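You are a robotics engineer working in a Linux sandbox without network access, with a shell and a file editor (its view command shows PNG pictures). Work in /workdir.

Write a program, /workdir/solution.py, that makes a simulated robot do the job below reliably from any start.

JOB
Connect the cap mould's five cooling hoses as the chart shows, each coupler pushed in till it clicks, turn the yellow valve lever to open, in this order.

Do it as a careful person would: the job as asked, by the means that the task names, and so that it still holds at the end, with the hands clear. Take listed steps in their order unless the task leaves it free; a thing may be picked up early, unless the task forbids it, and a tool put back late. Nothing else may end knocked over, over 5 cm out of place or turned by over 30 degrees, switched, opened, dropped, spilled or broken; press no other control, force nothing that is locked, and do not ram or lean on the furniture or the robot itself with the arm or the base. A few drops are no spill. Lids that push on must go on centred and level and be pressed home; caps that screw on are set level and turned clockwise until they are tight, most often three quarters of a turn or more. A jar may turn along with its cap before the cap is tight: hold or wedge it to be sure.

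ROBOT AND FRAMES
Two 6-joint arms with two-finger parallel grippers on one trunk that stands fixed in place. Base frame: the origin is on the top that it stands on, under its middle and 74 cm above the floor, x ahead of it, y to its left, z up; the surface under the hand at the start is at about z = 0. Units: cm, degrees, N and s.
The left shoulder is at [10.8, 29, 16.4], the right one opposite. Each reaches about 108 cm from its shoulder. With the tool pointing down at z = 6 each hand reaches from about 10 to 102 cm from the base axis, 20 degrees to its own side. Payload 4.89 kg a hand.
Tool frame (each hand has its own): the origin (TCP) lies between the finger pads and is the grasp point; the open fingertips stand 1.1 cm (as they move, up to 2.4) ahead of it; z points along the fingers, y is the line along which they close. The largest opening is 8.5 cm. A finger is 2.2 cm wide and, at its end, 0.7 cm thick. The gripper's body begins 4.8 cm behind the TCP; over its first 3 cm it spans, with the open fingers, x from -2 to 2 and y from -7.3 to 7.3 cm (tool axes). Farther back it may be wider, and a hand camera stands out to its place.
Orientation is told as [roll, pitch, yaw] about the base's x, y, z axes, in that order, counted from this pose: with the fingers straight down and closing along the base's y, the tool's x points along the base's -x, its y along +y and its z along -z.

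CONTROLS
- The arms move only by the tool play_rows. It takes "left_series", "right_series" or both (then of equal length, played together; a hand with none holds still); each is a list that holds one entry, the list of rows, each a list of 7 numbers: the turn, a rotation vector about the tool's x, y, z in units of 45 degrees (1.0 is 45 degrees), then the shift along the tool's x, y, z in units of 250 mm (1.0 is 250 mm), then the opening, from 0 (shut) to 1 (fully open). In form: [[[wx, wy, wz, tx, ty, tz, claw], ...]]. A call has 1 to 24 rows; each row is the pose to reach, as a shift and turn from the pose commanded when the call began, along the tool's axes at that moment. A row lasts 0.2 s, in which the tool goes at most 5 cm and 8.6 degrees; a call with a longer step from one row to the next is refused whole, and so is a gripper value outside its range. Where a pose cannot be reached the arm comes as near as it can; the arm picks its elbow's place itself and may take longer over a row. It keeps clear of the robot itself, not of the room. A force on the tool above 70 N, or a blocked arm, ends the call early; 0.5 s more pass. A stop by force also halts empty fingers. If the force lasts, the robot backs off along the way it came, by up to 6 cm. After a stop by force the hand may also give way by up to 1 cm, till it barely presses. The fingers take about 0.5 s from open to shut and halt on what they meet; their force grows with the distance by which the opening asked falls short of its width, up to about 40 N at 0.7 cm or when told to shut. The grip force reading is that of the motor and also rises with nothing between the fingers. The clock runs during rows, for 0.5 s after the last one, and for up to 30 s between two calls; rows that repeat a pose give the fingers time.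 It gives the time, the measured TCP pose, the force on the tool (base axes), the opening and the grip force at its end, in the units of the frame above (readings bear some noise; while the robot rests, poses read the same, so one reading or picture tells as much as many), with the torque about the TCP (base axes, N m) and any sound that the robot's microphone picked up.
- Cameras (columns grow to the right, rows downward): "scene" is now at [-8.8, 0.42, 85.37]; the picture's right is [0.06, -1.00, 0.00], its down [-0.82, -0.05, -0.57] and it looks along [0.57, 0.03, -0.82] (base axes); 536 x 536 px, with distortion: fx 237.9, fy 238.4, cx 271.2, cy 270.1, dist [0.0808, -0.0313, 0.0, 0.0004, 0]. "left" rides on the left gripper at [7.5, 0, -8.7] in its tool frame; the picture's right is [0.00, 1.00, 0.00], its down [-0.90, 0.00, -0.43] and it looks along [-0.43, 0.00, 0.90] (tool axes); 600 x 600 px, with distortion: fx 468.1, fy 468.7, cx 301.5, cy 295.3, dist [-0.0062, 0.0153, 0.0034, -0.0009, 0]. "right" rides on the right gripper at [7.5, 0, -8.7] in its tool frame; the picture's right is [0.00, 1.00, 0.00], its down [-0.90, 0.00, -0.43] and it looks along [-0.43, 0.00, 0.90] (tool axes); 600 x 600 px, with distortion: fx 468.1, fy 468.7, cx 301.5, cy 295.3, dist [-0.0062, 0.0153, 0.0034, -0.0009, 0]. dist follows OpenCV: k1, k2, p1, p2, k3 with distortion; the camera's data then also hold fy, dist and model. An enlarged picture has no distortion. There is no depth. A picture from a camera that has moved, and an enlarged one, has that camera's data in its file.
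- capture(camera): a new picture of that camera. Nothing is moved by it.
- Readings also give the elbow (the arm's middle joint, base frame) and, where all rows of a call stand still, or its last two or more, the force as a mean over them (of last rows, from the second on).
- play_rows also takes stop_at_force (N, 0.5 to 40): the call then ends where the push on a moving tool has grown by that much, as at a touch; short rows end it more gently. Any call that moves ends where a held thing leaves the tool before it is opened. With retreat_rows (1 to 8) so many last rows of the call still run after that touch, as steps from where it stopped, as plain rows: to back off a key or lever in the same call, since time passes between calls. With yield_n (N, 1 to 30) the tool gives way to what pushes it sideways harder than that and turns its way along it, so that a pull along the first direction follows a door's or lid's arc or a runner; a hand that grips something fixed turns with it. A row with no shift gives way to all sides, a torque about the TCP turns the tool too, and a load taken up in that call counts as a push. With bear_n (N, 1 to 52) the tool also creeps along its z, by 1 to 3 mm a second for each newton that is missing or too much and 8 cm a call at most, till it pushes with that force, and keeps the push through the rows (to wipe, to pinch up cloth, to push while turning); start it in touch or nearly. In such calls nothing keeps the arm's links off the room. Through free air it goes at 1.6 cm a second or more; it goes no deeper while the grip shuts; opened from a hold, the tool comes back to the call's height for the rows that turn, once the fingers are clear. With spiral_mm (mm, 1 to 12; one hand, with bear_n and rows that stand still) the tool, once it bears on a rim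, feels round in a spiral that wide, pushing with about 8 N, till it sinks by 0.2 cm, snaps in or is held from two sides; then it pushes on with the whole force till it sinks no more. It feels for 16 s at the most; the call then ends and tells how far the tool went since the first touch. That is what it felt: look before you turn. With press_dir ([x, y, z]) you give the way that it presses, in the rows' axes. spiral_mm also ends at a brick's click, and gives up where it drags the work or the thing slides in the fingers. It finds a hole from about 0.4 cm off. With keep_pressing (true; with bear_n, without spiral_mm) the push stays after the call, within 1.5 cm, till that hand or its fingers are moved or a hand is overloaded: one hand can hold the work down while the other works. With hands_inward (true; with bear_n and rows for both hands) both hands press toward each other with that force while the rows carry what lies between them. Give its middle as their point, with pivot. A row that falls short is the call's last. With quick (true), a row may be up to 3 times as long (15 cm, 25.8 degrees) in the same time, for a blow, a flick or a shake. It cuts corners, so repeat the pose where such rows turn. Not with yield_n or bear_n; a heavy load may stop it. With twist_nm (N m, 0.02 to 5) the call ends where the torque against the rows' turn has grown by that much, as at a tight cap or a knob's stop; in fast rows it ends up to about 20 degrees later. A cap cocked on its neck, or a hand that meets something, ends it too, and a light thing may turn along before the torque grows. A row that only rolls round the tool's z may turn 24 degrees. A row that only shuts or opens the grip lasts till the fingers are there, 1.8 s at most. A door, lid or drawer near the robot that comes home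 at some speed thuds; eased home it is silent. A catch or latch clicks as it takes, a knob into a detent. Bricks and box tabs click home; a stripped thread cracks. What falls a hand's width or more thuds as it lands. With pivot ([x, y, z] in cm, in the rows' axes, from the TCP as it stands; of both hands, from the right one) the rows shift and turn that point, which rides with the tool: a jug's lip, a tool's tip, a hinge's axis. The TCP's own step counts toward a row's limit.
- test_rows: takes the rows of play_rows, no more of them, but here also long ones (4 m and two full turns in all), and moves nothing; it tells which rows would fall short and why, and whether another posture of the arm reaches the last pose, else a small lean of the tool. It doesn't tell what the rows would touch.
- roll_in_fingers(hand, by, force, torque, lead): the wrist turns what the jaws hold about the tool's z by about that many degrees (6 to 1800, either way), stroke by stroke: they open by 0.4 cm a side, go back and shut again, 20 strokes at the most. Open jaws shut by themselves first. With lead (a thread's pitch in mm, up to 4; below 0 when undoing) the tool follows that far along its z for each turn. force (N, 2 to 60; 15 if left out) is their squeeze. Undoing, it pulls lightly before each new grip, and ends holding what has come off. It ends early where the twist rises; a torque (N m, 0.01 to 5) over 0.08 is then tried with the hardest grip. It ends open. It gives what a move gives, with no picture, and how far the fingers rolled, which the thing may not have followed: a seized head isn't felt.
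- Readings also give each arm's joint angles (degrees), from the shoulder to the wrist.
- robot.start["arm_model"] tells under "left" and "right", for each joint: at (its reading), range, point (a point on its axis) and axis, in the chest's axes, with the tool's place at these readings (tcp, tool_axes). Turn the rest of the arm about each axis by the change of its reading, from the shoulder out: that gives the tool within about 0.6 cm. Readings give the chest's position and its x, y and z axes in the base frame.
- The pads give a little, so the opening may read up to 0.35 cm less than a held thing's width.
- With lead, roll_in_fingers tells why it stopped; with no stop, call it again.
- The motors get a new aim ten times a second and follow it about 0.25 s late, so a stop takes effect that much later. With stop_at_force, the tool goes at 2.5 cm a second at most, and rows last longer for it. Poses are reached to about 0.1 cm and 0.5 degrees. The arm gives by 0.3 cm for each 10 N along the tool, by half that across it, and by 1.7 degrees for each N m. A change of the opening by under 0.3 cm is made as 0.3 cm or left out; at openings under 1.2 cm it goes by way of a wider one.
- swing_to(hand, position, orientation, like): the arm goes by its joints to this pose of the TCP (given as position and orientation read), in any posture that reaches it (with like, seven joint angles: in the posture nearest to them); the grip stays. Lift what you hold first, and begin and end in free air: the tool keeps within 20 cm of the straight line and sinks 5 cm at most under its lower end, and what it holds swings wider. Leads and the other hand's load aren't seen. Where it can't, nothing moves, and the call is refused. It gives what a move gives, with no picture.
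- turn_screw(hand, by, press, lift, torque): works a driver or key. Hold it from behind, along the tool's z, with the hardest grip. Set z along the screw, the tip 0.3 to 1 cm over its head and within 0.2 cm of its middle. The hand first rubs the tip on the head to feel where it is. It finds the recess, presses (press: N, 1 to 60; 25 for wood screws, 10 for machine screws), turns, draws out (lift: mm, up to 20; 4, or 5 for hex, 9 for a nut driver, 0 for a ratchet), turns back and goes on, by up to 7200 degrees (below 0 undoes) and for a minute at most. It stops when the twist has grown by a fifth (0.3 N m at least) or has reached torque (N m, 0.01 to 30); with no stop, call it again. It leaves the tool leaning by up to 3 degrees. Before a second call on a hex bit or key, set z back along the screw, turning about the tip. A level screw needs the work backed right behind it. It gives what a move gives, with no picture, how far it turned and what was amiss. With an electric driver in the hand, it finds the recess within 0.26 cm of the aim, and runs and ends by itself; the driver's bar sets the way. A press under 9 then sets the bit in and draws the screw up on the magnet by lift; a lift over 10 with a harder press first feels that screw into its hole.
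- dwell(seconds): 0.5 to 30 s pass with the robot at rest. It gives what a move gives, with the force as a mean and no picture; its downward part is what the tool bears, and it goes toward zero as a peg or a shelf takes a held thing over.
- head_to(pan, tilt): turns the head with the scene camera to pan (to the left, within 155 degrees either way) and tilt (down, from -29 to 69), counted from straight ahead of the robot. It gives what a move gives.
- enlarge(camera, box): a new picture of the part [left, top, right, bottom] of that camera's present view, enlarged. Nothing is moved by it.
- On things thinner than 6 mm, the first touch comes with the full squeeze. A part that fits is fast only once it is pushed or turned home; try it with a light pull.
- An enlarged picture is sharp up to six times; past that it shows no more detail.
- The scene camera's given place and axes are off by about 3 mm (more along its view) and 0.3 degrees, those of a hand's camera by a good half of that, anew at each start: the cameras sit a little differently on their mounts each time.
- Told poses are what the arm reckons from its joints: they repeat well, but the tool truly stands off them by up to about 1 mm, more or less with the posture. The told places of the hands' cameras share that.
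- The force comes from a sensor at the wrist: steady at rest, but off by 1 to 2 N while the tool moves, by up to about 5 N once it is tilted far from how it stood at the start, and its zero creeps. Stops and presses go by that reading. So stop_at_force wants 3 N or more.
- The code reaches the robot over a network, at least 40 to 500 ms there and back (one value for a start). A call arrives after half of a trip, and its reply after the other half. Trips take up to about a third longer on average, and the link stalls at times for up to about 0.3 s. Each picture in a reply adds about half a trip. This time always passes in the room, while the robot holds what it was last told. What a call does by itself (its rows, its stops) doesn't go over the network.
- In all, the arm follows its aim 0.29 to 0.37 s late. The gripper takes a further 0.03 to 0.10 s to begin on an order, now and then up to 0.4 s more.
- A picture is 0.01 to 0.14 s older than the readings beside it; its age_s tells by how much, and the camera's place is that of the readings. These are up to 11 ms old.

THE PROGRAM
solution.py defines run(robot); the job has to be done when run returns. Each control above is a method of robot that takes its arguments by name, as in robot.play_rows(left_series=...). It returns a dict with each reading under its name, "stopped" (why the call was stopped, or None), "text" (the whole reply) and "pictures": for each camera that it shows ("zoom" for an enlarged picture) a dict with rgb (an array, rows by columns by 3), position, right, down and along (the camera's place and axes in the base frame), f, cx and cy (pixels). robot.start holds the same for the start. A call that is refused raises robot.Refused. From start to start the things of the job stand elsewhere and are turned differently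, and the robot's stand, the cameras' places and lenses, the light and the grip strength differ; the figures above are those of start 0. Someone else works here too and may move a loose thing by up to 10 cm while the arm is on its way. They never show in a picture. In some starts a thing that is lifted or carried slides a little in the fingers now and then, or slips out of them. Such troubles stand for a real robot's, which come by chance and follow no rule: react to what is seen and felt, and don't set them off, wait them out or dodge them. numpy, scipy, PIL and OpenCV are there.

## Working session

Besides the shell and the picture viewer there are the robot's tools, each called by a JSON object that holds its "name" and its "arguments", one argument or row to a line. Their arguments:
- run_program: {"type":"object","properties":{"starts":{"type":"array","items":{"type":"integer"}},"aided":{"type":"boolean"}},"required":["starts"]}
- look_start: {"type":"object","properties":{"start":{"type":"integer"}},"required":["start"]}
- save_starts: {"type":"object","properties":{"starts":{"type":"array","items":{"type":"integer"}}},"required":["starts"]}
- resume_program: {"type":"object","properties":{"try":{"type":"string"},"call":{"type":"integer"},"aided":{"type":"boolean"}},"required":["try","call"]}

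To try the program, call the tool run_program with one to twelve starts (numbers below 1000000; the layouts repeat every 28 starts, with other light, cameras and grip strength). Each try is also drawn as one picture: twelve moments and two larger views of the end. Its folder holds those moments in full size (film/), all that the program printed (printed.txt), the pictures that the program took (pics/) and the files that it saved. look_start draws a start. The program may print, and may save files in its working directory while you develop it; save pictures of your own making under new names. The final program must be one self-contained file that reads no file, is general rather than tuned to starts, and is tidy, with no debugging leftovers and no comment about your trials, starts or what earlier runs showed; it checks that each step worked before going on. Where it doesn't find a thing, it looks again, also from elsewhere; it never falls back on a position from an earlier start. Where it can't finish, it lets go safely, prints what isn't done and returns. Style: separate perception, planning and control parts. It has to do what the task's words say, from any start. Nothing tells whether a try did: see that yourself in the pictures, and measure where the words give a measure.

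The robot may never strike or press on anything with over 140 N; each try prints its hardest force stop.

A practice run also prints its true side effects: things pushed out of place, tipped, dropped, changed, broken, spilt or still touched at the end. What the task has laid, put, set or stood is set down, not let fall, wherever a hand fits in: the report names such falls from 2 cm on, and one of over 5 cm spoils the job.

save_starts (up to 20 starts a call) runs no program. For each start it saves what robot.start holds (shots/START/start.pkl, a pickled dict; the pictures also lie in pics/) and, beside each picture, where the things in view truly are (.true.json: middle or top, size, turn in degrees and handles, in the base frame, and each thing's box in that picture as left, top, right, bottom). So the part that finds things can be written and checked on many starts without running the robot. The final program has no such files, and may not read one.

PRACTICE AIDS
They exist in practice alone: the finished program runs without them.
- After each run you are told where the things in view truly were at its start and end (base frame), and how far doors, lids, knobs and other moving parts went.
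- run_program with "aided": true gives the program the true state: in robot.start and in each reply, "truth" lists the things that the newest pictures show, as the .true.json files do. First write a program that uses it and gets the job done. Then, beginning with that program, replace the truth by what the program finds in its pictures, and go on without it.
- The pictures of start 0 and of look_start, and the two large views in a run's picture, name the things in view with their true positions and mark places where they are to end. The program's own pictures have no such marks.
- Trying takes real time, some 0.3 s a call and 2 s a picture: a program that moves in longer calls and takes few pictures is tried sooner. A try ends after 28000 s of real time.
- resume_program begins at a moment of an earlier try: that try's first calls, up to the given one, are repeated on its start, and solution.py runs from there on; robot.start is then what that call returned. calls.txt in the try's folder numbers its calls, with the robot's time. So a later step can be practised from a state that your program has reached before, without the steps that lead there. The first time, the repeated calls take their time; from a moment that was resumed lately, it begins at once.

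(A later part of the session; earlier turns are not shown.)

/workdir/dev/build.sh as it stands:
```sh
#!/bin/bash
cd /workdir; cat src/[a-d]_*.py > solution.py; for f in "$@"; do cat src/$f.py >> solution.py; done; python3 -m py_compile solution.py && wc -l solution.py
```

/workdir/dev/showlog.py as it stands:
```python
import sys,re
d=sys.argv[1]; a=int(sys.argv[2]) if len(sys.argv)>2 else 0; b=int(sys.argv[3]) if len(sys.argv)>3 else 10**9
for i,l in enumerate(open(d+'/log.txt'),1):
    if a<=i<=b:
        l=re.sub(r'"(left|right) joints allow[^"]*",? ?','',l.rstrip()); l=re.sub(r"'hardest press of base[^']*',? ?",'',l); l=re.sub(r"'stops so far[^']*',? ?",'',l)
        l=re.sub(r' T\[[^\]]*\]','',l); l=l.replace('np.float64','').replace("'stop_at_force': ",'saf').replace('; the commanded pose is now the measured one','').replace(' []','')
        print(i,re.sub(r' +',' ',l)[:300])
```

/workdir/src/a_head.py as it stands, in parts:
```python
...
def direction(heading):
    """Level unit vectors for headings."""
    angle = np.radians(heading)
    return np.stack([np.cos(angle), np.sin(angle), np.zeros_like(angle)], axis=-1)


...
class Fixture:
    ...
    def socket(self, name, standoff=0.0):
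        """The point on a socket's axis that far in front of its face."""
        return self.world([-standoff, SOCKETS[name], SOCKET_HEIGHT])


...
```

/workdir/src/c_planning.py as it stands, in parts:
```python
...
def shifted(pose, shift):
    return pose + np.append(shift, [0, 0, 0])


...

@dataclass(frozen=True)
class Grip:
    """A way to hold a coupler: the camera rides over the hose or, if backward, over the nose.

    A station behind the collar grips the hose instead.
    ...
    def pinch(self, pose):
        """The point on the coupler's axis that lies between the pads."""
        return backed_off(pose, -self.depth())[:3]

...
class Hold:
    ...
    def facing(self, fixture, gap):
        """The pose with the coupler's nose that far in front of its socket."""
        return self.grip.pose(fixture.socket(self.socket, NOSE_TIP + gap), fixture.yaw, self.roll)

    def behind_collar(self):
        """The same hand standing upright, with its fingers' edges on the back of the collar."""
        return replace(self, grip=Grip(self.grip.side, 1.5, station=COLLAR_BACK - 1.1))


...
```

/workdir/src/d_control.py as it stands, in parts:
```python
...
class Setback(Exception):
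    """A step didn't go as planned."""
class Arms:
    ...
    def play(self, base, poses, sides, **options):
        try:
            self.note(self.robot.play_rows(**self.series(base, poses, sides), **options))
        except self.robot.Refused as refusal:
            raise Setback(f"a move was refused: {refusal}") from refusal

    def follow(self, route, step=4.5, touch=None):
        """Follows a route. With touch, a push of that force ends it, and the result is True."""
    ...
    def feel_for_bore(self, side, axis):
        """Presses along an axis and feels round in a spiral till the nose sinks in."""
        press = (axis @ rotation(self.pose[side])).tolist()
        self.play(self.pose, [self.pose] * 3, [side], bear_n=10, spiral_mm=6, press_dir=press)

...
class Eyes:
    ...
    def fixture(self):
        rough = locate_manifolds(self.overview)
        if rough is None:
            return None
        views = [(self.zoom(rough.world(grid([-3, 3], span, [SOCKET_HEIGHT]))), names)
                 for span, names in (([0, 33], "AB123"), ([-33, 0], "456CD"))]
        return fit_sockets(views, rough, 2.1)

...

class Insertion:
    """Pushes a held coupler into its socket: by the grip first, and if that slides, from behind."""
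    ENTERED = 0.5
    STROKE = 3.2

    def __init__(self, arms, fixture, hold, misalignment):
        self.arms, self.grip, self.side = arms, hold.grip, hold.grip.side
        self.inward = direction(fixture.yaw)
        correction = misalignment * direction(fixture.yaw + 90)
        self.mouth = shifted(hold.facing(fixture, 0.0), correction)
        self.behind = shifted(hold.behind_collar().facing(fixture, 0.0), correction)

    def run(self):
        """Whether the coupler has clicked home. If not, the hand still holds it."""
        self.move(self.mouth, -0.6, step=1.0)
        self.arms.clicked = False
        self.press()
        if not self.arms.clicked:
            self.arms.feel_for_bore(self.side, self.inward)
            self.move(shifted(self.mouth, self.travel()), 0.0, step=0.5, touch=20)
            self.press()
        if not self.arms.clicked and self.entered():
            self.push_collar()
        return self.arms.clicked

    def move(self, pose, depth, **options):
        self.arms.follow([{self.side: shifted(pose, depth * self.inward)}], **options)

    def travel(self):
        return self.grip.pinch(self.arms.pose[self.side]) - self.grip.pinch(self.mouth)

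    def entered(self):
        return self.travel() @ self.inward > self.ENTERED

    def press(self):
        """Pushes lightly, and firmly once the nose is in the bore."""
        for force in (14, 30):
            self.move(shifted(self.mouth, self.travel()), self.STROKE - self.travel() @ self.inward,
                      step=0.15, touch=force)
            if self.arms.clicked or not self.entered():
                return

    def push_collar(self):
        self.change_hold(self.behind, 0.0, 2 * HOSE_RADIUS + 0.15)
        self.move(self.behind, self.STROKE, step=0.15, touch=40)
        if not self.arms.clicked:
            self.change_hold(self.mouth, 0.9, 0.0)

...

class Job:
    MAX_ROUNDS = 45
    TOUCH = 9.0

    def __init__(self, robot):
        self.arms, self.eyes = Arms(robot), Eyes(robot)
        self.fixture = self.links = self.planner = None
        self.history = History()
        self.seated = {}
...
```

```bash
cd /workdir && cat > src/x_curve.py <<'EOF'


# ------------------------------------------------------------------ development only: force against depth
def _run(self):
    self.move(self.mouth, -0.6, step=1.0)
    self.arms.clicked = False
    self.move(self.mouth, 0.0, step=1.0)
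    base = dict(self.arms.pose); out = []; F0 = np.array(self.arms.reply[self.side + "_force"]); after = 0
    for k in range(1, 20):
        pose = {self.side: shifted(base[self.side], 0.16 * self.inward)}
        self.arms.play(base, [pose] * 3, [self.side]); base = {**base, **pose}
        r = self.arms.reply; F = np.array(r[self.side + "_force"]) - F0
        if k > 3: out.append("%.2f:%.0f%s" % (self.travel() @ self.inward, -F[0], "!" if "snap" in r["text"] else ""))
        if -F[0] > 42: break
    print(self.side[0], "grip %.0f" % r[self.side + "_gripper_force"], *out)
    self.move(self.arms.pose[self.side], -0.9, step=0.3)
    return self.arms.clicked
Insertion.run = _run
_old_survey = Job.survey
def _survey(self):
    if len(self.seated) >= 2: raise Setback("enough")
    return _old_survey(self)
Job.survey = _survey
EOF
dev/build.sh x_curve z_debug
```

```text
1829 solution.py
```

{"name": "run_program", "arguments": {
  "starts": [27,23,19,7]
}}

```text
start 27: the program ran to its end; ended at 149 s after 90 calls; force stops 0; side effects: none; picture: runs/019_start27/film.png
truly, at the start (base frame, cm): blue hose middle [38.3, 34.3, 0.5]; blue hose coupler middle [39.8, 51.6, 0.9], turned 176.0 degrees; blue hose coupler middle [37.0, 16.9, 0.9], turned -4.0 degrees; blue hose middle [25.7, 31.6, 0.5]; blue hose coupler middle [24.9, 14.3, 0.9], turned -3.0 degrees; red hose middle [34.2, -13.9, 0.5]; red hose coupler middle [33.7, 3.5, 0.9], turned 1.0 degrees; red hose coupler middle [34.6, -31.3, 0.9], turned -179.0 degrees; red hose middle [23.3, -17.2, 0.5]; red hose coupler middle [25.1, 0.1, 0.9], turned -6.0 degrees; red hose coupler middle [21.4, -34.5, 0.9], turned 174.0 degrees; black hose middle [16.0, 4.9, 0.5]; black hose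 coupler middle [20.0, 21.9, 0.9], turned -13.0 degrees; black hose coupler middle [11.9, -12.0, 0.9], turned 167.0 degrees; yellow valve lever middle [44.0, 34.6, 12.6], turned to 0.0 degrees (shut 0.0, open 90.0)
truly, at the end (base frame, cm): blue hose middle [30.8, 24.2, 3.1]; blue hose coupler middle [40.0, 29.3, 4.0], turned 73.0 degrees; blue hose coupler middle [40.0, 19.0, 4.0], turned 101.0 degrees; blue hose middle [25.7, 31.6, 0.5]; blue hose coupler middle [26.8, 49.0, 0.9], turned 177.0 degrees; blue hose coupler middle [24.9, 14.3, 0.9], turned -3.0 degrees; red hose middle [34.2, -13.9, 0.5]; red hose coupler middle [33.7, 3.5, 0.9], turned 1.0 degrees; red hose coupler middle [34.6, -31.3, 0.9], turned -179.0 degrees; red hose middle [23.3, -17.2, 0.5]; red hose coupler middle [25.1, 0.1, 0.9], turned -6.0 degrees; red hose coupler middle [21.4, -34.5, 0.9], turned 174.0 degrees; black hose middle [16.0, 4.9, 0.5]; black hose coupler middle [20.0, 21.9, 0.9], turned -13.0 degrees; black hose coupler middle [11.9, -12.0, 0.9], turned 167.0 degrees; yellow valve lever middle [44.0, 34.6, 12.6], turned to 0.0 degrees (shut 0.0, open 90.0)
truly, parts that move: yellow valve lever turns from 0 (shut) to 90 (open) degrees: 0 at the start, 0 to 0 on the way, 0 at the end
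Chart: blue A-2, blue B-1, black 3-4, red 5-D, red 6-C
lay blue
connect blue B 1
l grip 38 0.43:8 0.71:5 0.77:8 0.83:11 0.91:15 0.96:18 1.01:20 1.41:12! 1.41:17 1.42:23 1.52:24 1.65:26 1.81:26 1.97:25 2.13:25 2.25:25
r grip 39 0.65:1 0.69:3 0.86:5 0.93:7 1.22:4 1.23:6 1.31:10 1.38:13 1.41:15 1.50:19 1.87:13! 1.88:17 1.88:20 1.88:24 1.91:26 2.10:26
Giving up: enough
Not done: no coupler is seated in A, 2, 3, 4, 5, 6, C, D
Not done: the valve isn't open.

start 23: the program ran to its end; ended at 147 s after 77 calls; force stops 0; side effects: none; picture: runs/019_start23/film.png
truly, at the start (base frame, cm): blue hose middle [40.8, 37.3, 0.6]; blue hose coupler middle [45.0, 54.2, 0.9], turned -14.0 degrees; blue hose coupler middle [36.7, 20.4, 0.9], turned 167.0 degrees; blue hose middle [34.1, 25.3, 0.6]; blue hose coupler middle [38.4, 42.2, 0.9], turned -16.0 degrees; blue hose coupler middle [30.4, 8.3, 0.9], turned 169.0 degrees; red hose middle [35.0, -18.0, 0.5]; red hose coupler middle [35.2, -0.6, 0.9], turned -1.0 degrees; red hose coupler middle [34.6, -35.4, 0.9], turned 179.0 degrees; red hose middle [24.2, -2.8, 0.5]; red hose coupler middle [23.3, 14.5, 0.9], turned 3.0 degrees; red hose coupler middle [24.9, -20.2, 0.9], turned -177.0 degrees; black hose middle [16.5, 4.1, 0.5]; black hose coupler middle [14.7, 21.4, 0.9], turned 6.0 degrees; black hose coupler middle [18.2, -13.3, 0.9], turned -174.0 degrees; yellow valve lever middle [44.0, 34.6, 12.6], turned to 0.0 degrees (shut 0.0, open 90.0)
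truly, at the end (base frame, cm): blue hose middle [40.8, 37.3, 0.6]; blue hose coupler middle [45.0, 54.2, 0.9], turned -14.0 degrees; blue hose coupler middle [36.7, 20.4, 0.9], turned 167.0 degrees; blue hose middle [34.1, 25.3, 0.6]; blue hose coupler middle [38.4, 42.2, 0.9], turned -16.0 degrees; blue hose coupler middle [30.4, 8.3, 0.9], turned 169.0 degrees; red hose middle [35.0, -18.0, 0.5]; red hose coupler middle [35.2, -0.6, 0.9], turned -1.0 degrees; red hose coupler middle [34.6, -35.4, 0.9], turned 179.0 degrees; red hose middle [30.8, -13.1, 3.1]; red hose coupler middle [40.0, -8.0, 4.0], turned -83.0 degrees; red hose coupler middle [40.0, -18.3, 4.0], turned -94.0 degrees; black hose middle [16.5, 4.1, 0.5]; black hose coupler middle [14.7, 21.4, 0.9], turned 6.0 degrees; black hose coupler middle [18.2, -13.3, 0.9], turned -174.0 degrees; yellow valve lever middle [44.0, 34.6, 12.6], turned to 0.0 degrees (shut 0.0, open 90.0)
truly, parts that move: yellow valve lever turns from 0 (shut) to 90 (open) degrees: 0 at the start, 0 to 0 on the way, 0 at the end
Chart: blue A-2, blue B-1, black 3-4, red 5-D, red 6-C
connect red C 6
r grip 39 0.57:4 0.61:6 0.73:10 0.77:12 0.85:17 0.88:19 1.27:12! 1.27:16 1.29:23 1.30:25 1.49:25 1.63:26 1.75:26 1.90:26 2.06:26 2.25:28
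l grip 38 0.43:6 0.51:8 0.77:7 0.82:10 0.87:13 0.96:16 1.03:20 1.40:14! 1.41:16 1.42:22 1.42:26 1.60:26 1.76:26 1.92:26 1.93:29 2.13:26
Giving up: enough
Not done: no coupler is seated in A, B, 1, 2, 3, 4, 5, D
Not done: the valve isn't open.

start 19: the program ran to its end; ended at 146 s after 89 calls; force stops 0; side effects: none; picture: runs/019_start19/film.png
truly, at the start (base frame, cm): blue hose middle [33.7, 17.5, 0.5]; blue hose coupler middle [34.6, 34.9, 0.9], turned 177.0 degrees; blue hose coupler middle [33.0, 0.1, 0.9], turned -3.0 degrees; blue hose middle [28.6, 25.0, 0.5]; blue hose coupler middle [26.5, 42.3, 0.9], turned -173.0 degrees; blue hose coupler middle [31.0, 7.8, 0.9], turned 7.0 degrees; red hose middle [25.7, -17.8, 0.6]; red hose coupler middle [28.0, -0.6, 0.9], turned 173.0 degrees; red hose coupler middle [23.8, -35.1, 0.9], turned -7.0 degrees; red hose middle [18.7, -28.1, 0.6]; red hose coupler middle [18.4, -10.7, 0.9], turned -177.0 degrees; red hose coupler middle [18.0, -45.5, 0.9], turned -5.0 degrees; black hose middle [14.9, -4.7, 0.5]; black hose coupler middle [25.6, 9.0, 0.9], turned -34.0 degrees; black hose coupler middle [2.9, -17.3, 0.9], turned 134.0 degrees; yellow valve lever middle [44.0, 24.6, 12.6], turned to 0.0 degrees (shut 0.0, open 90.0)
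truly, at the end (base frame, cm): blue hose middle [30.8, 14.2, 3.2]; blue hose coupler middle [40.0, 19.3, 4.0], turned -78.0 degrees; blue hose coupler middle [40.0, 9.0, 4.0], turned -125.0 degrees; blue hose middle [14.8, -0.2, 1.0]; blue hose coupler middle [17.2, 17.0, 0.9], turned 174.0 degrees; blue hose coupler middle [13.0, -17.5, 0.9], turned -7.0 degrees; red hose middle [25.7, -17.8, 0.6]; red hose coupler middle [28.0, -0.6, 0.9], turned 173.0 degrees; red hose coupler middle [23.8, -35.1, 0.9], turned -7.0 degrees; red hose middle [18.7, -28.1, 0.6]; red hose coupler middle [18.4, -10.7, 0.9], turned -177.0 degrees; black hose middle [14.9, -4.7, 0.6]; black hose coupler middle [25.7, 8.9, 0.9], turned 145.0 degrees; black hose coupler middle [3.1, -17.4, 0.9], turned -46.0 degrees; yellow valve lever middle [44.0, 24.6, 12.6], turned to 0.0 degrees (shut 0.0, open 90.0)
truly, parts that move: yellow valve lever turns from 0 (shut) to 90 (open) degrees: 0 at the start, 0 to 0 on the way, 0 at the end
Chart: blue A-2, blue B-1, black 3-4, red 5-D, red 6-C
lay blue
connect blue B 1
l grip 35 0.42:8 0.71:6 0.77:10 0.78:13 0.90:16 0.93:19 1.34:11! 1.35:14 1.35:20 1.39:26 1.46:27 1.54:28 1.77:26 1.99:26 2.09:26 2.10:32
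r grip 35 0.46:4 0.58:5 0.86:3 0.89:6 0.98:9 1.00:11 1.11:15 1.16:18 1.57:10! 1.58:13 1.58:19 1.58:22 1.69:25 1.83:26 1.90:26 2.08:28
Giving up: enough
Not done: no coupler is seated in A, 2, 3, 4, 5, 6, C, D
Not done: the valve isn't open.

start 7: the program ran to its end; ended at 165 s after 90 calls; force stops 0; side effects: none; picture: runs/019_start7/film.png
truly, at the start (base frame, cm): blue hose middle [39.0, 19.8, 0.5]; blue hose coupler middle [41.4, 37.0, 0.9], turned 172.0 degrees; blue hose coupler middle [36.8, 2.5, 0.9], turned -8.0 degrees; blue hose middle [28.8, 26.6, 0.5]; blue hose coupler middle [30.9, 43.9, 0.9], turned 173.0 degrees; blue hose coupler middle [26.8, 9.4, 0.9], turned -7.0 degrees; red hose middle [39.8, -26.3, 0.5]; red hose coupler middle [37.1, -9.2, 0.9], turned 9.0 degrees; red hose coupler middle [42.4, -43.6, 0.9], turned -171.0 degrees; red hose middle [16.3, -12.7, 0.5]; red hose coupler middle [16.9, 4.7, 0.9], turned -2.0 degrees; red hose coupler middle [15.6, -30.1, 0.9], turned 178.0 degrees; black hose middle [27.8, -4.6, 0.5]; black hose coupler middle [31.1, 12.5, 0.9], turned -11.0 degrees; black hose coupler middle [24.3, -21.6, 0.9], turned 169.0 degrees; yellow valve lever middle [44.0, 29.6, 12.6], turned to 0.0 degrees (shut 0.0, open 90.0)
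truly, at the end (base frame, cm): blue hose middle [39.0, 19.8, 0.5]; blue hose coupler middle [41.4, 37.0, 0.9], turned 172.0 degrees; blue hose coupler middle [36.8, 2.5, 0.9], turned -8.0 degrees; blue hose middle [28.8, 26.6, 0.5]; blue hose coupler middle [30.9, 43.9, 0.9], turned 173.0 degrees; blue hose coupler middle [26.8, 9.4, 0.9], turned -7.0 degrees; red hose middle [30.8, -18.2, 3.1]; red hose coupler middle [40.0, -13.0, 4.0], turned -84.0 degrees; red hose coupler middle [40.0, -23.3, 4.0], turned -94.0 degrees; red hose middle [16.3, -12.7, 0.5]; red hose coupler middle [16.9, 4.7, 0.9], turned -2.0 degrees; black hose middle [27.8, -4.6, 0.5]; black hose coupler middle [31.1, 12.5, 0.9], turned -11.0 degrees; black hose coupler middle [24.3, -21.6, 0.9], turned 169.0 degrees; yellow valve lever middle [44.0, 29.6, 12.6], turned to 0.0 degrees (shut 0.0, open 90.0)
truly, parts that move: yellow valve lever turns from 0 (shut) to 90 (open) degrees: 0 at the start, 0 to 0 on the way, 0 at the end
Chart: blue A-2, blue B-1, black 3-4, red 5-D, red 6-C
lay red
connect red C 6
r grip 42 0.47:8 0.72:4 0.76:6 0.84:10 0.88:13 0.97:16 1.02:20 1.39:11! 1.40:17 1.41:24 1.41:28 1.44:33 1.44:36 1.65:35 1.65:39 1.95:35
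l grip 42 0.55:4 0.65:6 0.69:9 0.73:12 0.83:16 0.87:18 1.26:12! 1.26:16 1.26:22 1.27:24 1.27:30 1.29:33 1.36:37 1.46:39 1.55:40 1.79:37
Giving up: enough
Not done: no coupler is seated in A, B, 1, 2, 3, 4, 5, D
Not done: the valve isn't open.
```

```bash
cd /workdir && python3 - <<'EOF'
import sys; sys.path.insert(0,'dev'); from ed import *
cut(D,'class Insertion:','class Job:','''class Insertion:
    """Pushes a held coupler into its socket."""
    ENTERED = 0.5
    STROKE = 3.2

    def __init__(self, arms, fixture, hold, misalignment):
        self.arms, self.grip, self.side = arms, hold.grip, hold.grip.side
        self.inward = direction(fixture.yaw)
        self.mouth = shifted(hold.facing(fixture, 0.0), misalignment * direction(fixture.yaw + 90))

    def run(self):
        """Whether the coupler has clicked home."""
        self.move(-0.6 * self.inward, step=1.0)
        self.arms.clicked = False
        self.press((14, 30))
        if not self.arms.clicked:
            self.arms.feel_for_bore(self.side, self.inward)
            self.move(self.travel(), step=0.5, touch=20)
            self.press((14, 30, 40))
        return self.arms.clicked

    def move(self, shift, **options):
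        self.arms.follow([{self.side: shifted(self.mouth, shift)}], **options)

    def travel(self):
        """How far the hand has come since the nose was due at the socket's mouth."""
        return self.grip.pinch(self.arms.pose[self.side]) - self.grip.pinch(self.mouth)

    def depth(self):
        return self.travel() @ self.inward

    def press(self, forces):
        """Pushes with one force after the other, as long as the nose is in the bore and hasn't clicked."""
        for force in forces:
            self.move(self.travel() + (self.STROKE - self.depth()) * self.inward, step=0.15, touch=force)
            if self.arms.clicked or self.depth() < self.ENTERED:
                return


''')
cut(C,'''
    def behind_collar(self):''','''

@dataclass
class Plan:''')
EOF
sed -n '/def facing/,/class Plan:/p' src/c_planning.py
cat > src/x_curve.py <<'EOF'


# ------------------------------------------------------------------ development only: force against depth
_old_run, _count = Insertion.run, [0]
def _run(self):
    _count[0] += 1
    if _count[0] > 1: return _old_run(self)
    self.move(-0.6 * self.inward, step=1.0)
    self.arms.clicked = False
    self.move(0.0 * self.inward, step=1.0)
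    base = dict(self.arms.pose); out = []; F0 = np.array(self.arms.reply[self.side + "_force"])
    for k in range(1, 20):
        pose = {self.side: shifted(base[self.side], 0.16 * self.inward)}
        self.arms.play(base, [pose] * 3, [self.side]); base = {**base, **pose}
        r = self.arms.reply; F = np.array(r[self.side + "_force"]) - F0
        if k > 7: out.append("%.0f%s" % (-F[0], "!" if "snap" in r["text"] else ""))
        if -F[0] > 42: break
    print(self.side[0], "grip %.0f" % r[self.side + "_gripper_force"], *out)
    self.move(self.travel() - 0.9 * self.inward, step=0.3)
    return self.arms.clicked
Insertion.run = _run
EOF
dev/build.sh x_curve z_debug
```

```text
    def facing(self, fixture, gap):
        """The pose with the coupler's nose that far in front of its socket."""
        return self.grip.pose(fixture.socket(self.socket, NOSE_TIP + gap), fixture.yaw, self.roll)


@dataclass
class Plan:
1808 solution.py
```

{"name": "run_program", "arguments": {
  "starts": [4,9,20,24,25,55,42,31]
}}

```text
start 4: the program ran to its end; ended at 514 s after 241 calls; force stops 0; side effects: none; picture: runs/020_start4/film.png
truly, at the start (base frame, cm): blue hose middle [37.7, 22.7, 0.5]; blue hose coupler middle [42.2, 39.5, 0.9], turned 165.0 degrees; blue hose coupler middle [33.3, 5.8, 0.9], turned -15.0 degrees; blue hose middle [22.9, 15.3, 0.5]; blue hose coupler middle [20.0, 32.5, 0.9], turned -170.0 degrees; blue hose coupler middle [26.0, -1.8, 0.9], turned 10.0 degrees; red hose middle [27.0, -23.1, 0.7]; red hose coupler middle [31.3, -6.3, 0.9], turned -15.0 degrees; red hose coupler middle [21.5, -39.6, 0.9], turned 162.0 degrees; red hose middle [38.3, -34.5, 0.5]; red hose coupler middle [36.0, -17.3, 0.9], turned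 9.0 degrees; red hose coupler middle [39.3, -51.9, 0.9], turned -179.0 degrees; black hose middle [22.1, -7.4, 0.5]; black hose coupler middle [21.9, 10.0, 0.9], turned 1.0 degrees; black hose coupler middle [22.2, -24.8, 0.9], turned -180.0 degrees; yellow valve lever middle [44.0, 24.6, 12.6], turned to 0.0 degrees (shut 0.0, open 90.0)
truly, at the end (base frame, cm): blue hose middle [31.8, 14.2, 3.6]; blue hose coupler middle [40.0, 23.7, 4.0], turned 90.0 degrees; blue hose coupler middle [40.0, 4.5, 4.0], turned 95.0 degrees; blue hose middle [30.9, 14.2, 3.0]; blue hose coupler middle [39.9, 19.3, 4.0], turned 44.0 degrees; blue hose coupler middle [40.0, 9.0, 4.0], turned -125.0 degrees; red hose middle [30.8, -23.2, 3.0]; red hose coupler middle [40.0, -18.0, 4.0], turned -87.0 degrees; red hose coupler middle [39.9, -28.3, 4.0], turned -90.0 degrees; red hose middle [31.8, -23.1, 3.7]; red hose coupler middle [40.0, -13.5, 4.0], turned -88.0 degrees; red hose coupler middle [40.0, -32.7, 4.0], turned -92.0 degrees; black hose middle [30.8, -4.5, 3.2]; black hose coupler middle [40.0, 0.0, 4.0], turned -84.0 degrees; black hose coupler middle [40.0, -9.0, 4.0], turned -100.0 degrees; yellow valve lever middle [40.9, 21.5, 12.6], turned to 90.0 degrees (shut 0.0, open 90.0)
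truly, parts that move: yellow valve lever turns from 0 (shut) to 90 (open) degrees: 0 at the start, 0 to 90 on the way, 90 at the end
Chart: blue A-2, blue B-1, black 3-4, red 5-D, red 6-C
lay red
connect red C 6
r grip 41 12 16 19 11! 17 21 28 33 36 35 36 36
lay blue
connect blue B 1
lay red
connect red D 5
lay blue
connect blue A 2
lay black
connect black 3 4
The valve is open.

start 9: the program ran to its end; ended at 522 s after 253 calls; force stops 0; side effects: none; picture: runs/020_start9/film.png
truly, at the start (base frame, cm): blue hose middle [37.9, 25.3, 0.6]; blue hose coupler middle [41.9, 42.2, 0.9], turned 167.0 degrees; blue hose coupler middle [34.7, 8.2, 0.9], turned -11.0 degrees; blue hose middle [23.4, 19.8, 0.5]; blue hose coupler middle [27.4, 2.9, 0.9], turned 13.0 degrees; red hose middle [34.6, -22.5, 0.5]; red hose coupler middle [34.5, -5.1, 0.9], turned -1.0 degrees; red hose coupler middle [34.5, -39.9, 0.9], turned 180.0 degrees; red hose middle [39.3, -30.5, 0.5]; red hose coupler middle [35.8, -13.5, 0.9], turned 5.0 degrees; red hose coupler middle [45.8, -46.5, 0.9], turned -151.0 degrees; black hose middle [21.4, 2.2, 0.5]; black hose coupler middle [19.1, 19.4, 0.9], turned 7.0 degrees; black hose coupler middle [23.6, -15.1, 0.9], turned -173.0 degrees; yellow valve lever middle [44.0, 29.6, 12.6], turned to 0.0 degrees (shut 0.0, open 90.0); door lever middle [72.2, 76.1, 28.1], turned to -0.0 degrees (shut 0.0, open 40.0)
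truly, at the end (base frame, cm): blue hose middle [31.8, 19.1, 3.7]; blue hose coupler middle [40.0, 9.5, 4.0], turned 86.0 degrees; blue hose coupler middle [40.0, 28.7, 4.0], turned 92.0 degrees; blue hose middle [30.9, 19.2, 3.0]; blue hose coupler middle [39.9, 24.3, 4.0], turned 84.0 degrees; blue hose coupler middle [40.0, 14.0, 4.0], turned 94.0 degrees; red hose middle [31.8, -18.1, 3.6]; red hose coupler middle [40.0, -8.5, 4.0], turned -86.0 degrees; red hose coupler middle [40.0, -27.7, 4.0], turned -94.0 degrees; red hose middle [30.8, -18.2, 3.0]; red hose coupler middle [40.0, -13.0, 4.0], turned -88.0 degrees; red hose coupler middle [39.9, -23.3, 4.0], turned -91.0 degrees; black hose middle [30.7, 0.5, 3.2]; black hose coupler middle [40.0, 5.0, 4.0], turned -86.0 degrees; black hose coupler middle [40.0, -4.0, 4.0], turned -94.0 degrees; yellow valve lever middle [40.9, 26.5, 12.6], turned to 90.0 degrees (shut 0.0, open 90.0)
truly, parts that move: yellow valve lever turns from 0 (shut) to 90 (open) degrees: 0 at the start, 0 to 90 on the way, 90 at the end; door lever turns from 0 (shut) to 40 (open) degrees: -0 at the start, -0 to -0 on the way, -0 at the end
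Chart: blue A-2, blue B-1, black 3-4, red 5-D, red 6-C
lay blue
connect blue B 1
l grip 35 17 22 24 27 28 28 28 28 28 27 30 34
  setback: no click at socket B
connect blue B 1
lay red
connect red C 6
lay blue
connect blue A 2
lay red
connect red D 5
connect black 3 4
The valve is open.

start 20: the program ran to its end; ended at 485 s after 242 calls; force stops 0; side effects: none; picture: runs/020_start20/film.png
truly, at the start (base frame, cm): blue hose middle [37.2, 19.1, 0.6]; blue hose coupler middle [43.9, 35.1, 0.9], turned -27.0 degrees; blue hose coupler middle [31.9, 2.6, 0.9], turned 165.0 degrees; blue hose middle [26.3, 20.2, 0.5]; blue hose coupler middle [27.1, 37.6, 0.9], turned 178.0 degrees; blue hose coupler middle [25.7, 2.8, 0.9], turned -2.0 degrees; red hose middle [32.1, -25.8, 0.5]; red hose coupler middle [34.6, -8.7, 0.9], turned -14.0 degrees; red hose coupler middle [32.2, -43.1, 0.9], turned -174.0 degrees; red hose middle [34.6, -25.5, 0.9]; red hose coupler middle [26.3, -10.3, 1.0], turned 24.0 degrees; red hose coupler middle [41.1, -41.7, 0.9], turned -160.0 degrees; black hose middle [16.1, 1.6, 0.5]; black hose coupler middle [13.8, 18.8, 0.9], turned 7.0 degrees; black hose coupler middle [18.2, -15.7, 0.9], turned -173.0 degrees; yellow valve lever middle [44.0, 24.6, 12.6], turned to 0.0 degrees (shut 0.0, open 90.0)
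truly, at the end (base frame, cm): blue hose middle [31.8, 14.1, 3.6]; blue hose coupler middle [40.0, 23.7, 4.0], turned -86.0 degrees; blue hose coupler middle [40.0, 4.5, 4.0], turned -92.0 degrees; blue hose middle [30.9, 14.2, 2.9]; blue hose coupler middle [40.0, 19.3, 4.0], turned 11.0 degrees; blue hose coupler middle [40.0, 9.0, 4.0], turned -165.0 degrees; red hose middle [31.8, -23.2, 3.7]; red hose coupler middle [40.0, -13.5, 4.0], turned -86.0 degrees; red hose coupler middle [40.0, -32.7, 4.0], turned -91.0 degrees; red hose middle [30.8, -23.1, 3.0]; red hose coupler middle [40.0, -18.0, 4.0], turned -87.0 degrees; red hose coupler middle [40.0, -28.3, 4.0], turned -90.0 degrees; black hose middle [30.8, -4.6, 3.3]; black hose coupler middle [40.0, 0.0, 4.0], turned -89.0 degrees; black hose coupler middle [40.0, -9.0, 4.0], turned -99.0 degrees; yellow valve lever middle [40.9, 21.5, 12.6], turned to 90.0 degrees (shut 0.0, open 90.0)
truly, parts that move: yellow valve lever turns from 0 (shut) to 90 (open) degrees: 0 at the start, 0 to 90 on the way, 90 at the end
Chart: blue A-2, blue B-1, black 3-4, red 5-D, red 6-C
lay blue
lay blue
connect blue B 1
l grip 35 13 16 19 11! 18 21 26 28 29 26 27 27
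  setback: a hand fell short of its route
lay blue
connect blue A 2
  setback: a hand fell short of its route
lay red
connect red C 6
lay red
connect red D 5
connect black 3 4
The valve is open.

start 24: the program ran to its end; ended at 453 s after 227 calls; force stops 0; side effects: none; picture: runs/020_start24/film.png
truly, at the start (base frame, cm): blue hose middle [42.6, 16.7, 0.5]; blue hose coupler middle [46.8, 33.6, 0.9], turned 167.0 degrees; blue hose coupler middle [38.7, -0.3, 0.9], turned -13.0 degrees; blue hose middle [34.5, 14.3, 0.5]; blue hose coupler middle [36.6, 31.6, 0.9], turned 174.0 degrees; blue hose coupler middle [32.7, -3.0, 0.9], turned -6.0 degrees; red hose middle [39.6, -25.1, 0.6]; red hose coupler middle [39.7, -7.7, 0.9], turned -4.0 degrees; red hose coupler middle [41.1, -42.4, 0.9], turned -171.0 degrees; red hose middle [35.9, -32.0, 1.1]; red hose coupler middle [42.0, -15.8, 0.9], turned 161.0 degrees; red hose coupler middle [29.6, -48.3, 0.9], turned -24.0 degrees; black hose middle [25.9, -11.0, 0.5]; black hose coupler middle [23.0, 6.2, 0.9], turned 9.0 degrees; black hose coupler middle [28.7, -28.2, 0.9], turned -171.0 degrees; yellow valve lever middle [49.0, 19.6, 12.6], turned to 0.0 degrees (shut 0.0, open 90.0)
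truly, at the end (base frame, cm): blue hose middle [36.9, 9.1, 3.7]; blue hose coupler middle [45.0, 18.7, 4.0], turned 90.0 degrees; blue hose coupler middle [45.0, -0.5, 4.0], turned 91.0 degrees; blue hose middle [35.9, 9.2, 3.0]; blue hose coupler middle [44.9, 14.3, 4.0], turned 84.0 degrees; blue hose coupler middle [45.0, 4.0, 4.0], turned 94.0 degrees; red hose middle [35.8, -28.1, 3.0]; red hose coupler middle [45.0, -23.0, 4.0], turned -90.0 degrees; red hose coupler middle [45.0, -33.3, 4.0], turned -90.0 degrees; red hose middle [36.8, -28.1, 3.7]; red hose coupler middle [45.0, -18.5, 4.0], turned -89.0 degrees; red hose coupler middle [45.0, -37.7, 4.0], turned -91.0 degrees; black hose middle [35.7, -9.6, 3.2]; black hose coupler middle [45.0, -5.0, 4.0], turned -89.0 degrees; black hose coupler middle [45.0, -14.0, 4.0], turned -96.0 degrees; yellow valve lever middle [45.9, 16.6, 12.6], turned to 88.9 degrees (shut 0.0, open 90.0)
truly, parts that move: yellow valve lever turns from 0 (shut) to 90 (open) degrees: 0 at the start, 0 to 88.9 on the way, 88.9 at the end
Chart: blue A-2, blue B-1, black 3-4, red 5-D, red 6-C
connect blue B 1
l grip 36 11 15 18 11! 14 20 24 27 27 29 29 29
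lay blue
connect blue A 2
lay red
connect red C 6
lay red
connect red D 5
lay black
connect black 3 4
The valve is open.

start 25: the program ran to its end; ended at 488 s after 215 calls; force stops 0; side effects: none; picture: runs/020_start25/film.png
truly, at the start (base frame, cm): blue hose middle [40.3, 24.1, 0.5]; blue hose coupler middle [39.2, 41.5, 0.9], turned -176.0 degrees; blue hose coupler middle [41.6, 6.7, 0.9], turned 4.0 degrees; blue hose middle [34.3, 17.3, 0.5]; blue hose coupler middle [35.8, 34.6, 0.9], turned 175.0 degrees; blue hose coupler middle [33.0, -0.1, 0.9], turned -5.0 degrees; red hose middle [42.2, -23.9, 0.5]; red hose coupler middle [37.5, -7.1, 0.9], turned 15.0 degrees; red hose coupler middle [46.8, -40.6, 0.9], turned -164.0 degrees; red hose middle [37.8, -30.1, 0.8]; red hose coupler middle [41.5, -13.1, 1.0], turned -40.0 degrees; red hose coupler middle [34.0, -47.0, 0.9], turned 168.0 degrees; black hose middle [28.5, 6.4, 0.5]; black hose coupler middle [28.7, 23.8, 0.9], turned -1.0 degrees; black hose coupler middle [28.1, -11.0, 0.9], turned 179.0 degrees; yellow valve lever middle [49.0, 24.6, 12.6], turned to 0.0 degrees (shut 0.0, open 90.0)
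truly, at the end (base frame, cm): blue hose middle [36.9, 14.1, 3.7]; blue hose coupler middle [45.0, 23.7, 4.0], turned 90.0 degrees; blue hose coupler middle [45.0, 4.5, 4.0], turned 90.0 degrees; blue hose middle [35.9, 14.2, 3.0]; blue hose coupler middle [44.9, 19.3, 4.0], turned 85.0 degrees; blue hose coupler middle [45.0, 9.0, 4.0], turned 91.0 degrees; red hose middle [35.8, -23.2, 3.0]; red hose coupler middle [45.0, -18.0, 4.0], turned -90.0 degrees; red hose coupler middle [44.9, -28.3, 4.0], turned -94.0 degrees; red hose middle [36.9, -23.1, 3.7]; red hose coupler middle [45.0, -13.5, 4.0], turned 90.0 degrees; red hose coupler middle [45.0, -32.7, 4.0], turned 90.0 degrees; black hose middle [35.7, -4.6, 3.3]; black hose coupler middle [45.0, 0.0, 4.0], turned -90.0 degrees; black hose coupler middle [45.0, -9.0, 4.0], turned -90.0 degrees; yellow valve lever middle [45.9, 21.5, 12.6], turned to 90.0 degrees (shut 0.0, open 90.0)
truly, parts that move: yellow valve lever turns from 0 (shut) to 90 (open) degrees: 0 at the start, 0 to 90 on the way, 90 at the end
Chart: blue A-2, blue B-1, black 3-4, red 5-D, red 6-C
connect blue B 1
l grip 37 7 10 14 17 10! 14 20 23 28 27 27 28
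lay blue
connect blue A 2
lay red
connect red C 6
lay red
connect red D 5
connect black 3 4
The valve is open.

start 55: the program ran to its end; ended at 529 s after 242 calls; force stops 0; side effects: none; picture: runs/020_start55/film.png
truly, at the start (base frame, cm): blue hose middle [38.3, 34.3, 0.5]; blue hose coupler middle [39.8, 51.6, 0.9], turned 176.0 degrees; blue hose coupler middle [37.0, 16.9, 0.9], turned -4.0 degrees; blue hose middle [25.7, 31.6, 0.5]; blue hose coupler middle [24.9, 14.3, 0.9], turned -3.0 degrees; red hose middle [34.2, -13.9, 0.5]; red hose coupler middle [33.7, 3.5, 0.9], turned 1.0 degrees; red hose coupler middle [34.6, -31.3, 0.9], turned -179.0 degrees; red hose middle [23.3, -17.2, 0.5]; red hose coupler middle [25.1, 0.1, 0.9], turned -6.0 degrees; red hose coupler middle [21.4, -34.5, 0.9], turned 174.0 degrees; black hose middle [16.0, 4.9, 0.5]; black hose coupler middle [20.0, 21.9, 0.9], turned -13.0 degrees; black hose coupler middle [11.9, -12.0, 0.9], turned 167.0 degrees; yellow valve lever middle [44.0, 34.6, 12.6], turned to 0.0 degrees (shut 0.0, open 90.0)
truly, at the end (base frame, cm): blue hose middle [30.9, 24.2, 3.2]; blue hose coupler middle [40.0, 29.3, 4.0], turned 85.0 degrees; blue hose coupler middle [40.0, 19.0, 4.0], turned 95.0 degrees; blue hose middle [31.8, 24.1, 3.8]; blue hose coupler middle [40.0, 33.7, 4.0], turned 91.0 degrees; blue hose coupler middle [40.0, 14.5, 4.0], turned 89.0 degrees; red hose middle [30.8, -13.1, 3.2]; red hose coupler middle [40.0, -8.0, 4.0], turned -84.0 degrees; red hose coupler middle [40.0, -18.3, 4.0], turned -99.0 degrees; red hose middle [31.8, -13.1, 3.9]; red hose coupler middle [40.0, -3.5, 4.0], turned -90.0 degrees; red hose coupler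 middle [40.0, -22.7, 4.0], turned -91.0 degrees; black hose middle [30.7, 5.5, 3.3]; black hose coupler middle [40.0, 10.0, 4.0], turned -88.0 degrees; black hose coupler middle [40.0, 1.0, 4.0], turned -90.0 degrees; yellow valve lever middle [40.9, 31.5, 12.6], turned to 89.8 degrees (shut 0.0, open 90.0)
truly, parts that move: yellow valve lever turns from 0 (shut) to 90 (open) degrees: 0 at the start, 0 to 89.8 on the way, 89.8 at the end
Chart: blue A-2, blue B-1, black 3-4, red 5-D, red 6-C
lay blue
connect blue B 1
l grip 31 14 17 10! 14 17 23 26 29 30 30 30 30
lay red
connect red C 6
lay blue
connect blue A 2
lay red
connect red D 5
lay black
connect black 3 4
The valve is open.

start 42: the program ran to its end; ended at 614 s after 284 calls; force stops 0; side effects: none; picture: runs/020_start42/film.png
truly, at the start (base frame, cm): blue hose middle [34.2, 37.0, 0.5]; blue hose coupler middle [32.7, 19.7, 0.9], turned -5.0 degrees; blue hose middle [22.8, 24.3, 0.5]; blue hose coupler middle [25.7, 7.2, 0.9], turned 9.0 degrees; red hose middle [29.2, -20.7, 0.5]; red hose coupler middle [31.6, -3.5, 0.9], turned -8.0 degrees; red hose coupler middle [26.7, -37.9, 0.9], turned 172.0 degrees; red hose middle [16.4, -11.3, 0.5]; red hose coupler middle [11.4, 5.4, 0.9], turned 16.0 degrees; red hose coupler middle [21.2, -28.0, 0.9], turned -164.0 degrees; black hose middle [11.2, 11.4, 0.5]; black hose coupler middle [5.5, 27.9, 0.9], turned 19.0 degrees; black hose coupler middle [16.8, -5.1, 0.9], turned -161.0 degrees; yellow valve lever middle [39.0, 34.6, 12.6], turned to 0.0 degrees (shut 0.0, open 90.0); door lever middle [67.2, 81.1, 28.1], turned to -0.0 degrees (shut 0.0, open 40.0)
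truly, at the end (base frame, cm): blue hose middle [26.8, 24.1, 3.7]; blue hose coupler middle [35.0, 33.7, 4.0], turned 91.0 degrees; blue hose coupler middle [35.0, 14.5, 4.0], turned 96.0 degrees; blue hose middle [25.8, 24.3, 3.0]; blue hose coupler middle [34.9, 29.3, 4.0], turned 86.0 degrees; blue hose coupler middle [35.0, 19.0, 4.0], turned 92.0 degrees; red hose middle [25.8, -13.2, 3.1]; red hose coupler middle [35.0, -8.0, 4.0], turned -40.0 degrees; red hose coupler middle [34.9, -18.3, 3.9], turned -127.0 degrees; red hose middle [26.8, -13.1, 4.1]; red hose coupler middle [35.0, -3.5, 4.0], turned -91.0 degrees; red hose coupler middle [35.0, -22.7, 4.0], turned -90.0 degrees; black hose middle [25.8, 5.5, 3.2]; black hose coupler middle [35.0, 10.0, 4.0], turned 49.0 degrees; black hose coupler middle [35.0, 1.0, 4.0], turned -163.0 degrees; yellow valve lever middle [35.9, 31.5, 12.6], turned to 90.0 degrees (shut 0.0, open 90.0)
truly, parts that move: yellow valve lever turns from 0 (shut) to 90 (open) degrees: 0 at the start, 0 to 90 on the way, 90 at the end; door lever turns from 0 (shut) to 40 (open) degrees: -0 at the start, -0 to -0 on the way, -0 at the end
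Chart: blue A-2, blue B-1, black 3-4, red 5-D, red 6-C
lay blue
connect blue B 1
l grip 44 17 18 10! 14 21 25 31 32 33 32 33 33
lay blue
connect blue A 2
lay red
connect red C 6
lay red
connect red D 5
  setback: no click at socket D
lay red
connect red D 5
lay black
connect black 3 4
The valve is open.

start 31: the program ran to its end; ended at 514 s after 241 calls; force stops 0; side effects: none; picture: runs/020_start31/film.png
truly, at the start (base frame, cm): blue hose middle [27.6, 16.7, 0.5]; blue hose coupler middle [26.4, 34.0, 0.9], turned -176.0 degrees; blue hose coupler middle [28.9, -0.7, 0.9], turned 4.0 degrees; blue hose middle [19.5, 12.9, 0.5]; blue hose coupler middle [20.8, 30.3, 0.9], turned 176.0 degrees; blue hose coupler middle [18.3, -4.4, 0.9], turned -4.0 degrees; red hose middle [29.7, -25.0, 0.5]; red hose coupler middle [28.2, -7.7, 0.9], turned 5.0 degrees; red hose coupler middle [31.0, -42.4, 0.9], turned -175.0 degrees; red hose middle [34.7, -30.7, 0.5]; red hose coupler middle [32.6, -13.4, 0.9], turned 7.0 degrees; red hose coupler middle [36.7, -48.0, 0.9], turned -173.0 degrees; black hose middle [10.5, -4.9, 0.5]; black hose coupler middle [12.0, 12.4, 0.9], turned -5.0 degrees; black hose coupler middle [8.9, -22.3, 0.9], turned 175.0 degrees; yellow valve lever middle [39.0, 24.6, 12.6], turned to 0.0 degrees (shut 0.0, open 90.0)
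truly, at the end (base frame, cm): blue hose middle [26.8, 14.1, 3.7]; blue hose coupler middle [35.0, 23.7, 4.0], turned 90.0 degrees; blue hose coupler middle [35.0, 4.5, 4.0], turned 90.0 degrees; blue hose middle [25.9, 14.2, 3.0]; blue hose coupler middle [35.0, 19.3, 4.0], turned 85.0 degrees; blue hose coupler middle [35.0, 9.0, 4.0], turned 91.0 degrees; red hose middle [26.8, -23.1, 3.7]; red hose coupler middle [35.0, -13.5, 4.0], turned -84.0 degrees; red hose coupler middle [35.0, -32.7, 4.0], turned 90.0 degrees; red hose middle [25.8, -23.0, 3.0]; red hose coupler middle [35.0, -17.9, 4.0], turned -88.0 degrees; red hose coupler middle [35.0, -28.3, 4.0], turned -92.0 degrees; black hose middle [25.7, -4.6, 3.3]; black hose coupler middle [35.0, 0.0, 4.0], turned -88.0 degrees; black hose coupler middle [35.0, -9.0, 4.0], turned -91.0 degrees; yellow valve lever middle [35.9, 21.5, 12.6], turned to 90.0 degrees (shut 0.0, open 90.0)
truly, parts that move: yellow valve lever turns from 0 (shut) to 90 (open) degrees: 0 at the start, 0 to 90 on the way, 90 at the end
Chart: blue A-2, blue B-1, black 3-4, red 5-D, red 6-C
lay blue
connect blue B 1
l grip 40 14 18 10! 13 20 23 28 25 28 26 26 29
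lay red
connect red C 6
lay red
connect red D 5
lay blue
connect blue A 2
lay black
connect black 3 4
The valve is open.
```

```bash
cd /workdir && grep -n "PLAN\|SURVEY" runs/020_start20/log.txt | cut -c1-100 | head -12; python3 dev/showlog.py runs/020_start20 | grep -n -B2 -A1 " n3 l \[4[0-9.]* 3[0-9.]* \(49\|50\)" | cut -c1-260 | head -20; echo; python3 dev/showlog.py runs/020_start9 26 64 | cut -c1-200
```

```text
8:SURVEY Fixture(x=np.float64(40.96247275290428), y=np.float64(-4.663060536679935), yaw=np.float64(0
15:PLAN lay blue [(Grip(side='left', tilt=10.0, backward=False, station=-0.95), None, 0.0)] {'left':
26:SURVEY Fixture(x=np.float64(40.96247275290428), y=np.float64(-4.663060536679935), yaw=np.float64(
33:PLAN lay blue [(Grip(side='left', tilt=22.0, backward=False, station=-5.4), None, 0.0)] {'left': 
43:SURVEY Fixture(x=np.float64(40.96247275290428), y=np.float64(-4.663060536679935), yaw=np.float64(
50:PLAN connect blue [(Grip(side='left', tilt=10.0, backward=False, station=-0.95), 'B', 0.0), (Grip
95:SURVEY Fixture(x=np.float64(40.96247275290428), y=np.float64(-4.663060536679935), yaw=np.float64(
102:PLAN lay blue [(Grip(side='right', tilt=10.0, backward=False, station=-0.95), None, 0.0)] {'righ
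113:SURVEY Fixture(x=np.float64(40.96247275290428), y=np.float64(-4.663060536679935), yaw=np.float64
120:PLAN connect blue [(Grip(side='left', tilt=10.0, backward=False, station=-0.95), 'A', 0.0), (Gri
146:SURVEY Fixture(x=np.float64(40.96247275290428), y=np.float64(-4.663060536679935), yaw=np.float64
153:PLAN lay red [(Grip(side='right', tilt=10.0, backward=False, station=-0.95), None, 0.0)] {'right

26 SURVEY Fixture(x=(41.15945582565052), y=(0.3549081174773967), yaw=(-0.2217900806315982))
27  blue ['(34.9,8.1,-101)', '(42.3,42.3,72)'] below
28  blue ['(17.0,-17.1,-82)', '(12.7,17.7,98)'] below
29  red ['(34.7,-5.3,90)', '(34.5,-40.2,-91)'] below
30  red ['(45.8,-46.8,-60)', '(36.0,-13.7,91)'] below
31  black ['(23.6,-15.2,-84)', '(19.3,19.5,97)'] below
32 can_follow True
33 PLAN connect blue [(Grip(side='left', tilt=10.0, backward=False, station=-0.95), 'B', 0.0), (Grip(side='right', tilt=10.0, backward=False, station=-0.95), '1', -0.0)] {'left': array([35.4 , 24.13, 
34 t61.4 n24 l [28.08 24.41 36.07 52. 5.5 0. ] F[0.3 0. 0.2] op2.96 r [ 16.43 -14.79 9.55 -81.62 10.3 -0.1 ] F[-0.2 0.2 -0.6] op2.96
35 t64.5 n12 l [13.24 15.28 9.4 97.8 10.3 0. ] F[0. 0.1 0.1] op2.96 r [ 16.43 -14.8 9.55 -81.62 10.3 -0.1 ] F[-0.2 0. -0.5] op2.96
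36 hover [-0.06 -0.08 0. ] -0.8 dip 0 blue 0.84
37 hover [-0.07 -0.08 0. ] 0.0 dip 0 blue 0.84
38 t67.0 n2 l [12.9 15.5 7.01 96.7 9.8 0. ] F[-0.3 0.1 0.5] op2.96 r [ 16.7 -15.08 7.05 -82.1 9.8 0. ] F[-0.2 -0.2 0.2] op2.96
39 t69.8 n10 {saf9.0} l [12.91 16.38 2.7 96.7 9.7 0. ] F[0.2 0.1 0.3] op2.96 r [ 16.78 -15.94 2.66 -82.1 9.8 0. ] F[-0.1 -0.1 -0.2] op2.96
40 t71.0 n1 l [12.91 16.37 2.72 96.68 10.2 -0.1 ] F[ 0. -0.1 0.5] op1.81 r [ 16.77 -15.94 2.66 -81.6 9.8 0. ] F[-0.2 0. 0.1] op1.78
41 offset -0.15
42 offset -0.06
43 t76.5 n21 l [35.38 24.2 10.15 -0.02 10.4 -0.1 ] F[-0.9 0.2 -0.8] op1.78 r [35.38 4.8 10.13 -0.45 9.9 -0.3 ] F[-0.4 0. -1.2] op1.81
44 t78.0 n4 l [35.36 24.09 5.79 -0.22 9.7 -0.1 ] F[-0.6 -0.4 -0.2] op1.78
45 find_socket B [0. 0.05 0. ]
46 t79.6 n3 l [36.95 24.35 5.68 -0.12 10.1 -0.1 ] F[-0.8 -0.1 -0.4] op1.78
47 t80.8 n2 l [37.62 24.25 5.75 -0.12 10.1 -0.1 ] F[-1. -0.1 0.1] op1.78
48 t82.2 n3 l [37.72 24.2 5.67 -0.23 9.9 -0.2 ] F[-2.9 -1. -1. ] op1.78
49 t83.6 n3 l [37.83 24.19 5.68 -0.22 9.8 -0.1 ] F[-3.7 -0.7 -1.4] op1.78
50 t84.9 n3 l [37.93 24.21 5.68 -0.22 9.7 -0.1 ] F[-6.8 -0.4 -0.3] op1.78
51 t86.3 n3 l [38.02 24.21 5.68 -0.12 9.6 -0.1 ] F[-8.5 -0.3 0. ] op1.78
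52 t87.7 n3 l [38.27 24.2 5.69 -0.12 9.7 -0.1 ] F[-5.7 -0.3 -1.2] op1.78
53 t89.0 n3 l [38.3 24.2 5.7 -0.12 9.6 -0.1 ] F[-10.3 -0.4 -0.6] op1.78
54 t90.4 n3 l [38.38 24.19 5.69 -0.12 9.4 -0.1 ] F[-15.2 0.1 0.6] op1.78
55 t91.8 n3 l [38.41 24.19 5.69 -0.12 9.4 -0.1 ] F[-18.1 0.2 3.6] op1.78
56 t93.1 n3 l [38.51 24.19 5.72 -0.22 9.2 -0.1 ] F[-22.9 0.3 4.7] op1.78
57 t94.5 n3 l [38.53 24.19 5.71 -0.22 9.1 -0.1 ] F[-24.5 0.2 5. ] op1.78
58 t96.0 n3 l [38.63 24.2 5.65 -0.2 8.7 0. ] F[-27.8 0.5 5.2] op1.78
59 t97.4 n3 l [38.76 24.19 5.64 -0.2 8.6 0. ] F[-29.1 0.1 4.5] op1.78
60 t98.8 n3 l [38.88 24.19 5.61 -0.2 8.6 0. ] F[-28.9 0.2 4.6] op1.78
61 t100.2 n3 l [38.99 24.2 5.59 -0.2 8.6 0. ] F[-28.9 0.2 4.1] op1.78
62 t101.5 n3 l [39.21 24.19 5.59 -0.2 8.5 0. ] F[-29.1 0.3 1.5] op1.78
63 t102.9 n3 l [39.29 24.19 5.56 -0.2 8.5 0. ] F[-29.4 0.6 1.2] op1.78
64 t104.3 n3 l [39.55 24.19 5.57 -0.2 8.6 0. ] F[-28.2 0.9 0.5] op1.78
```

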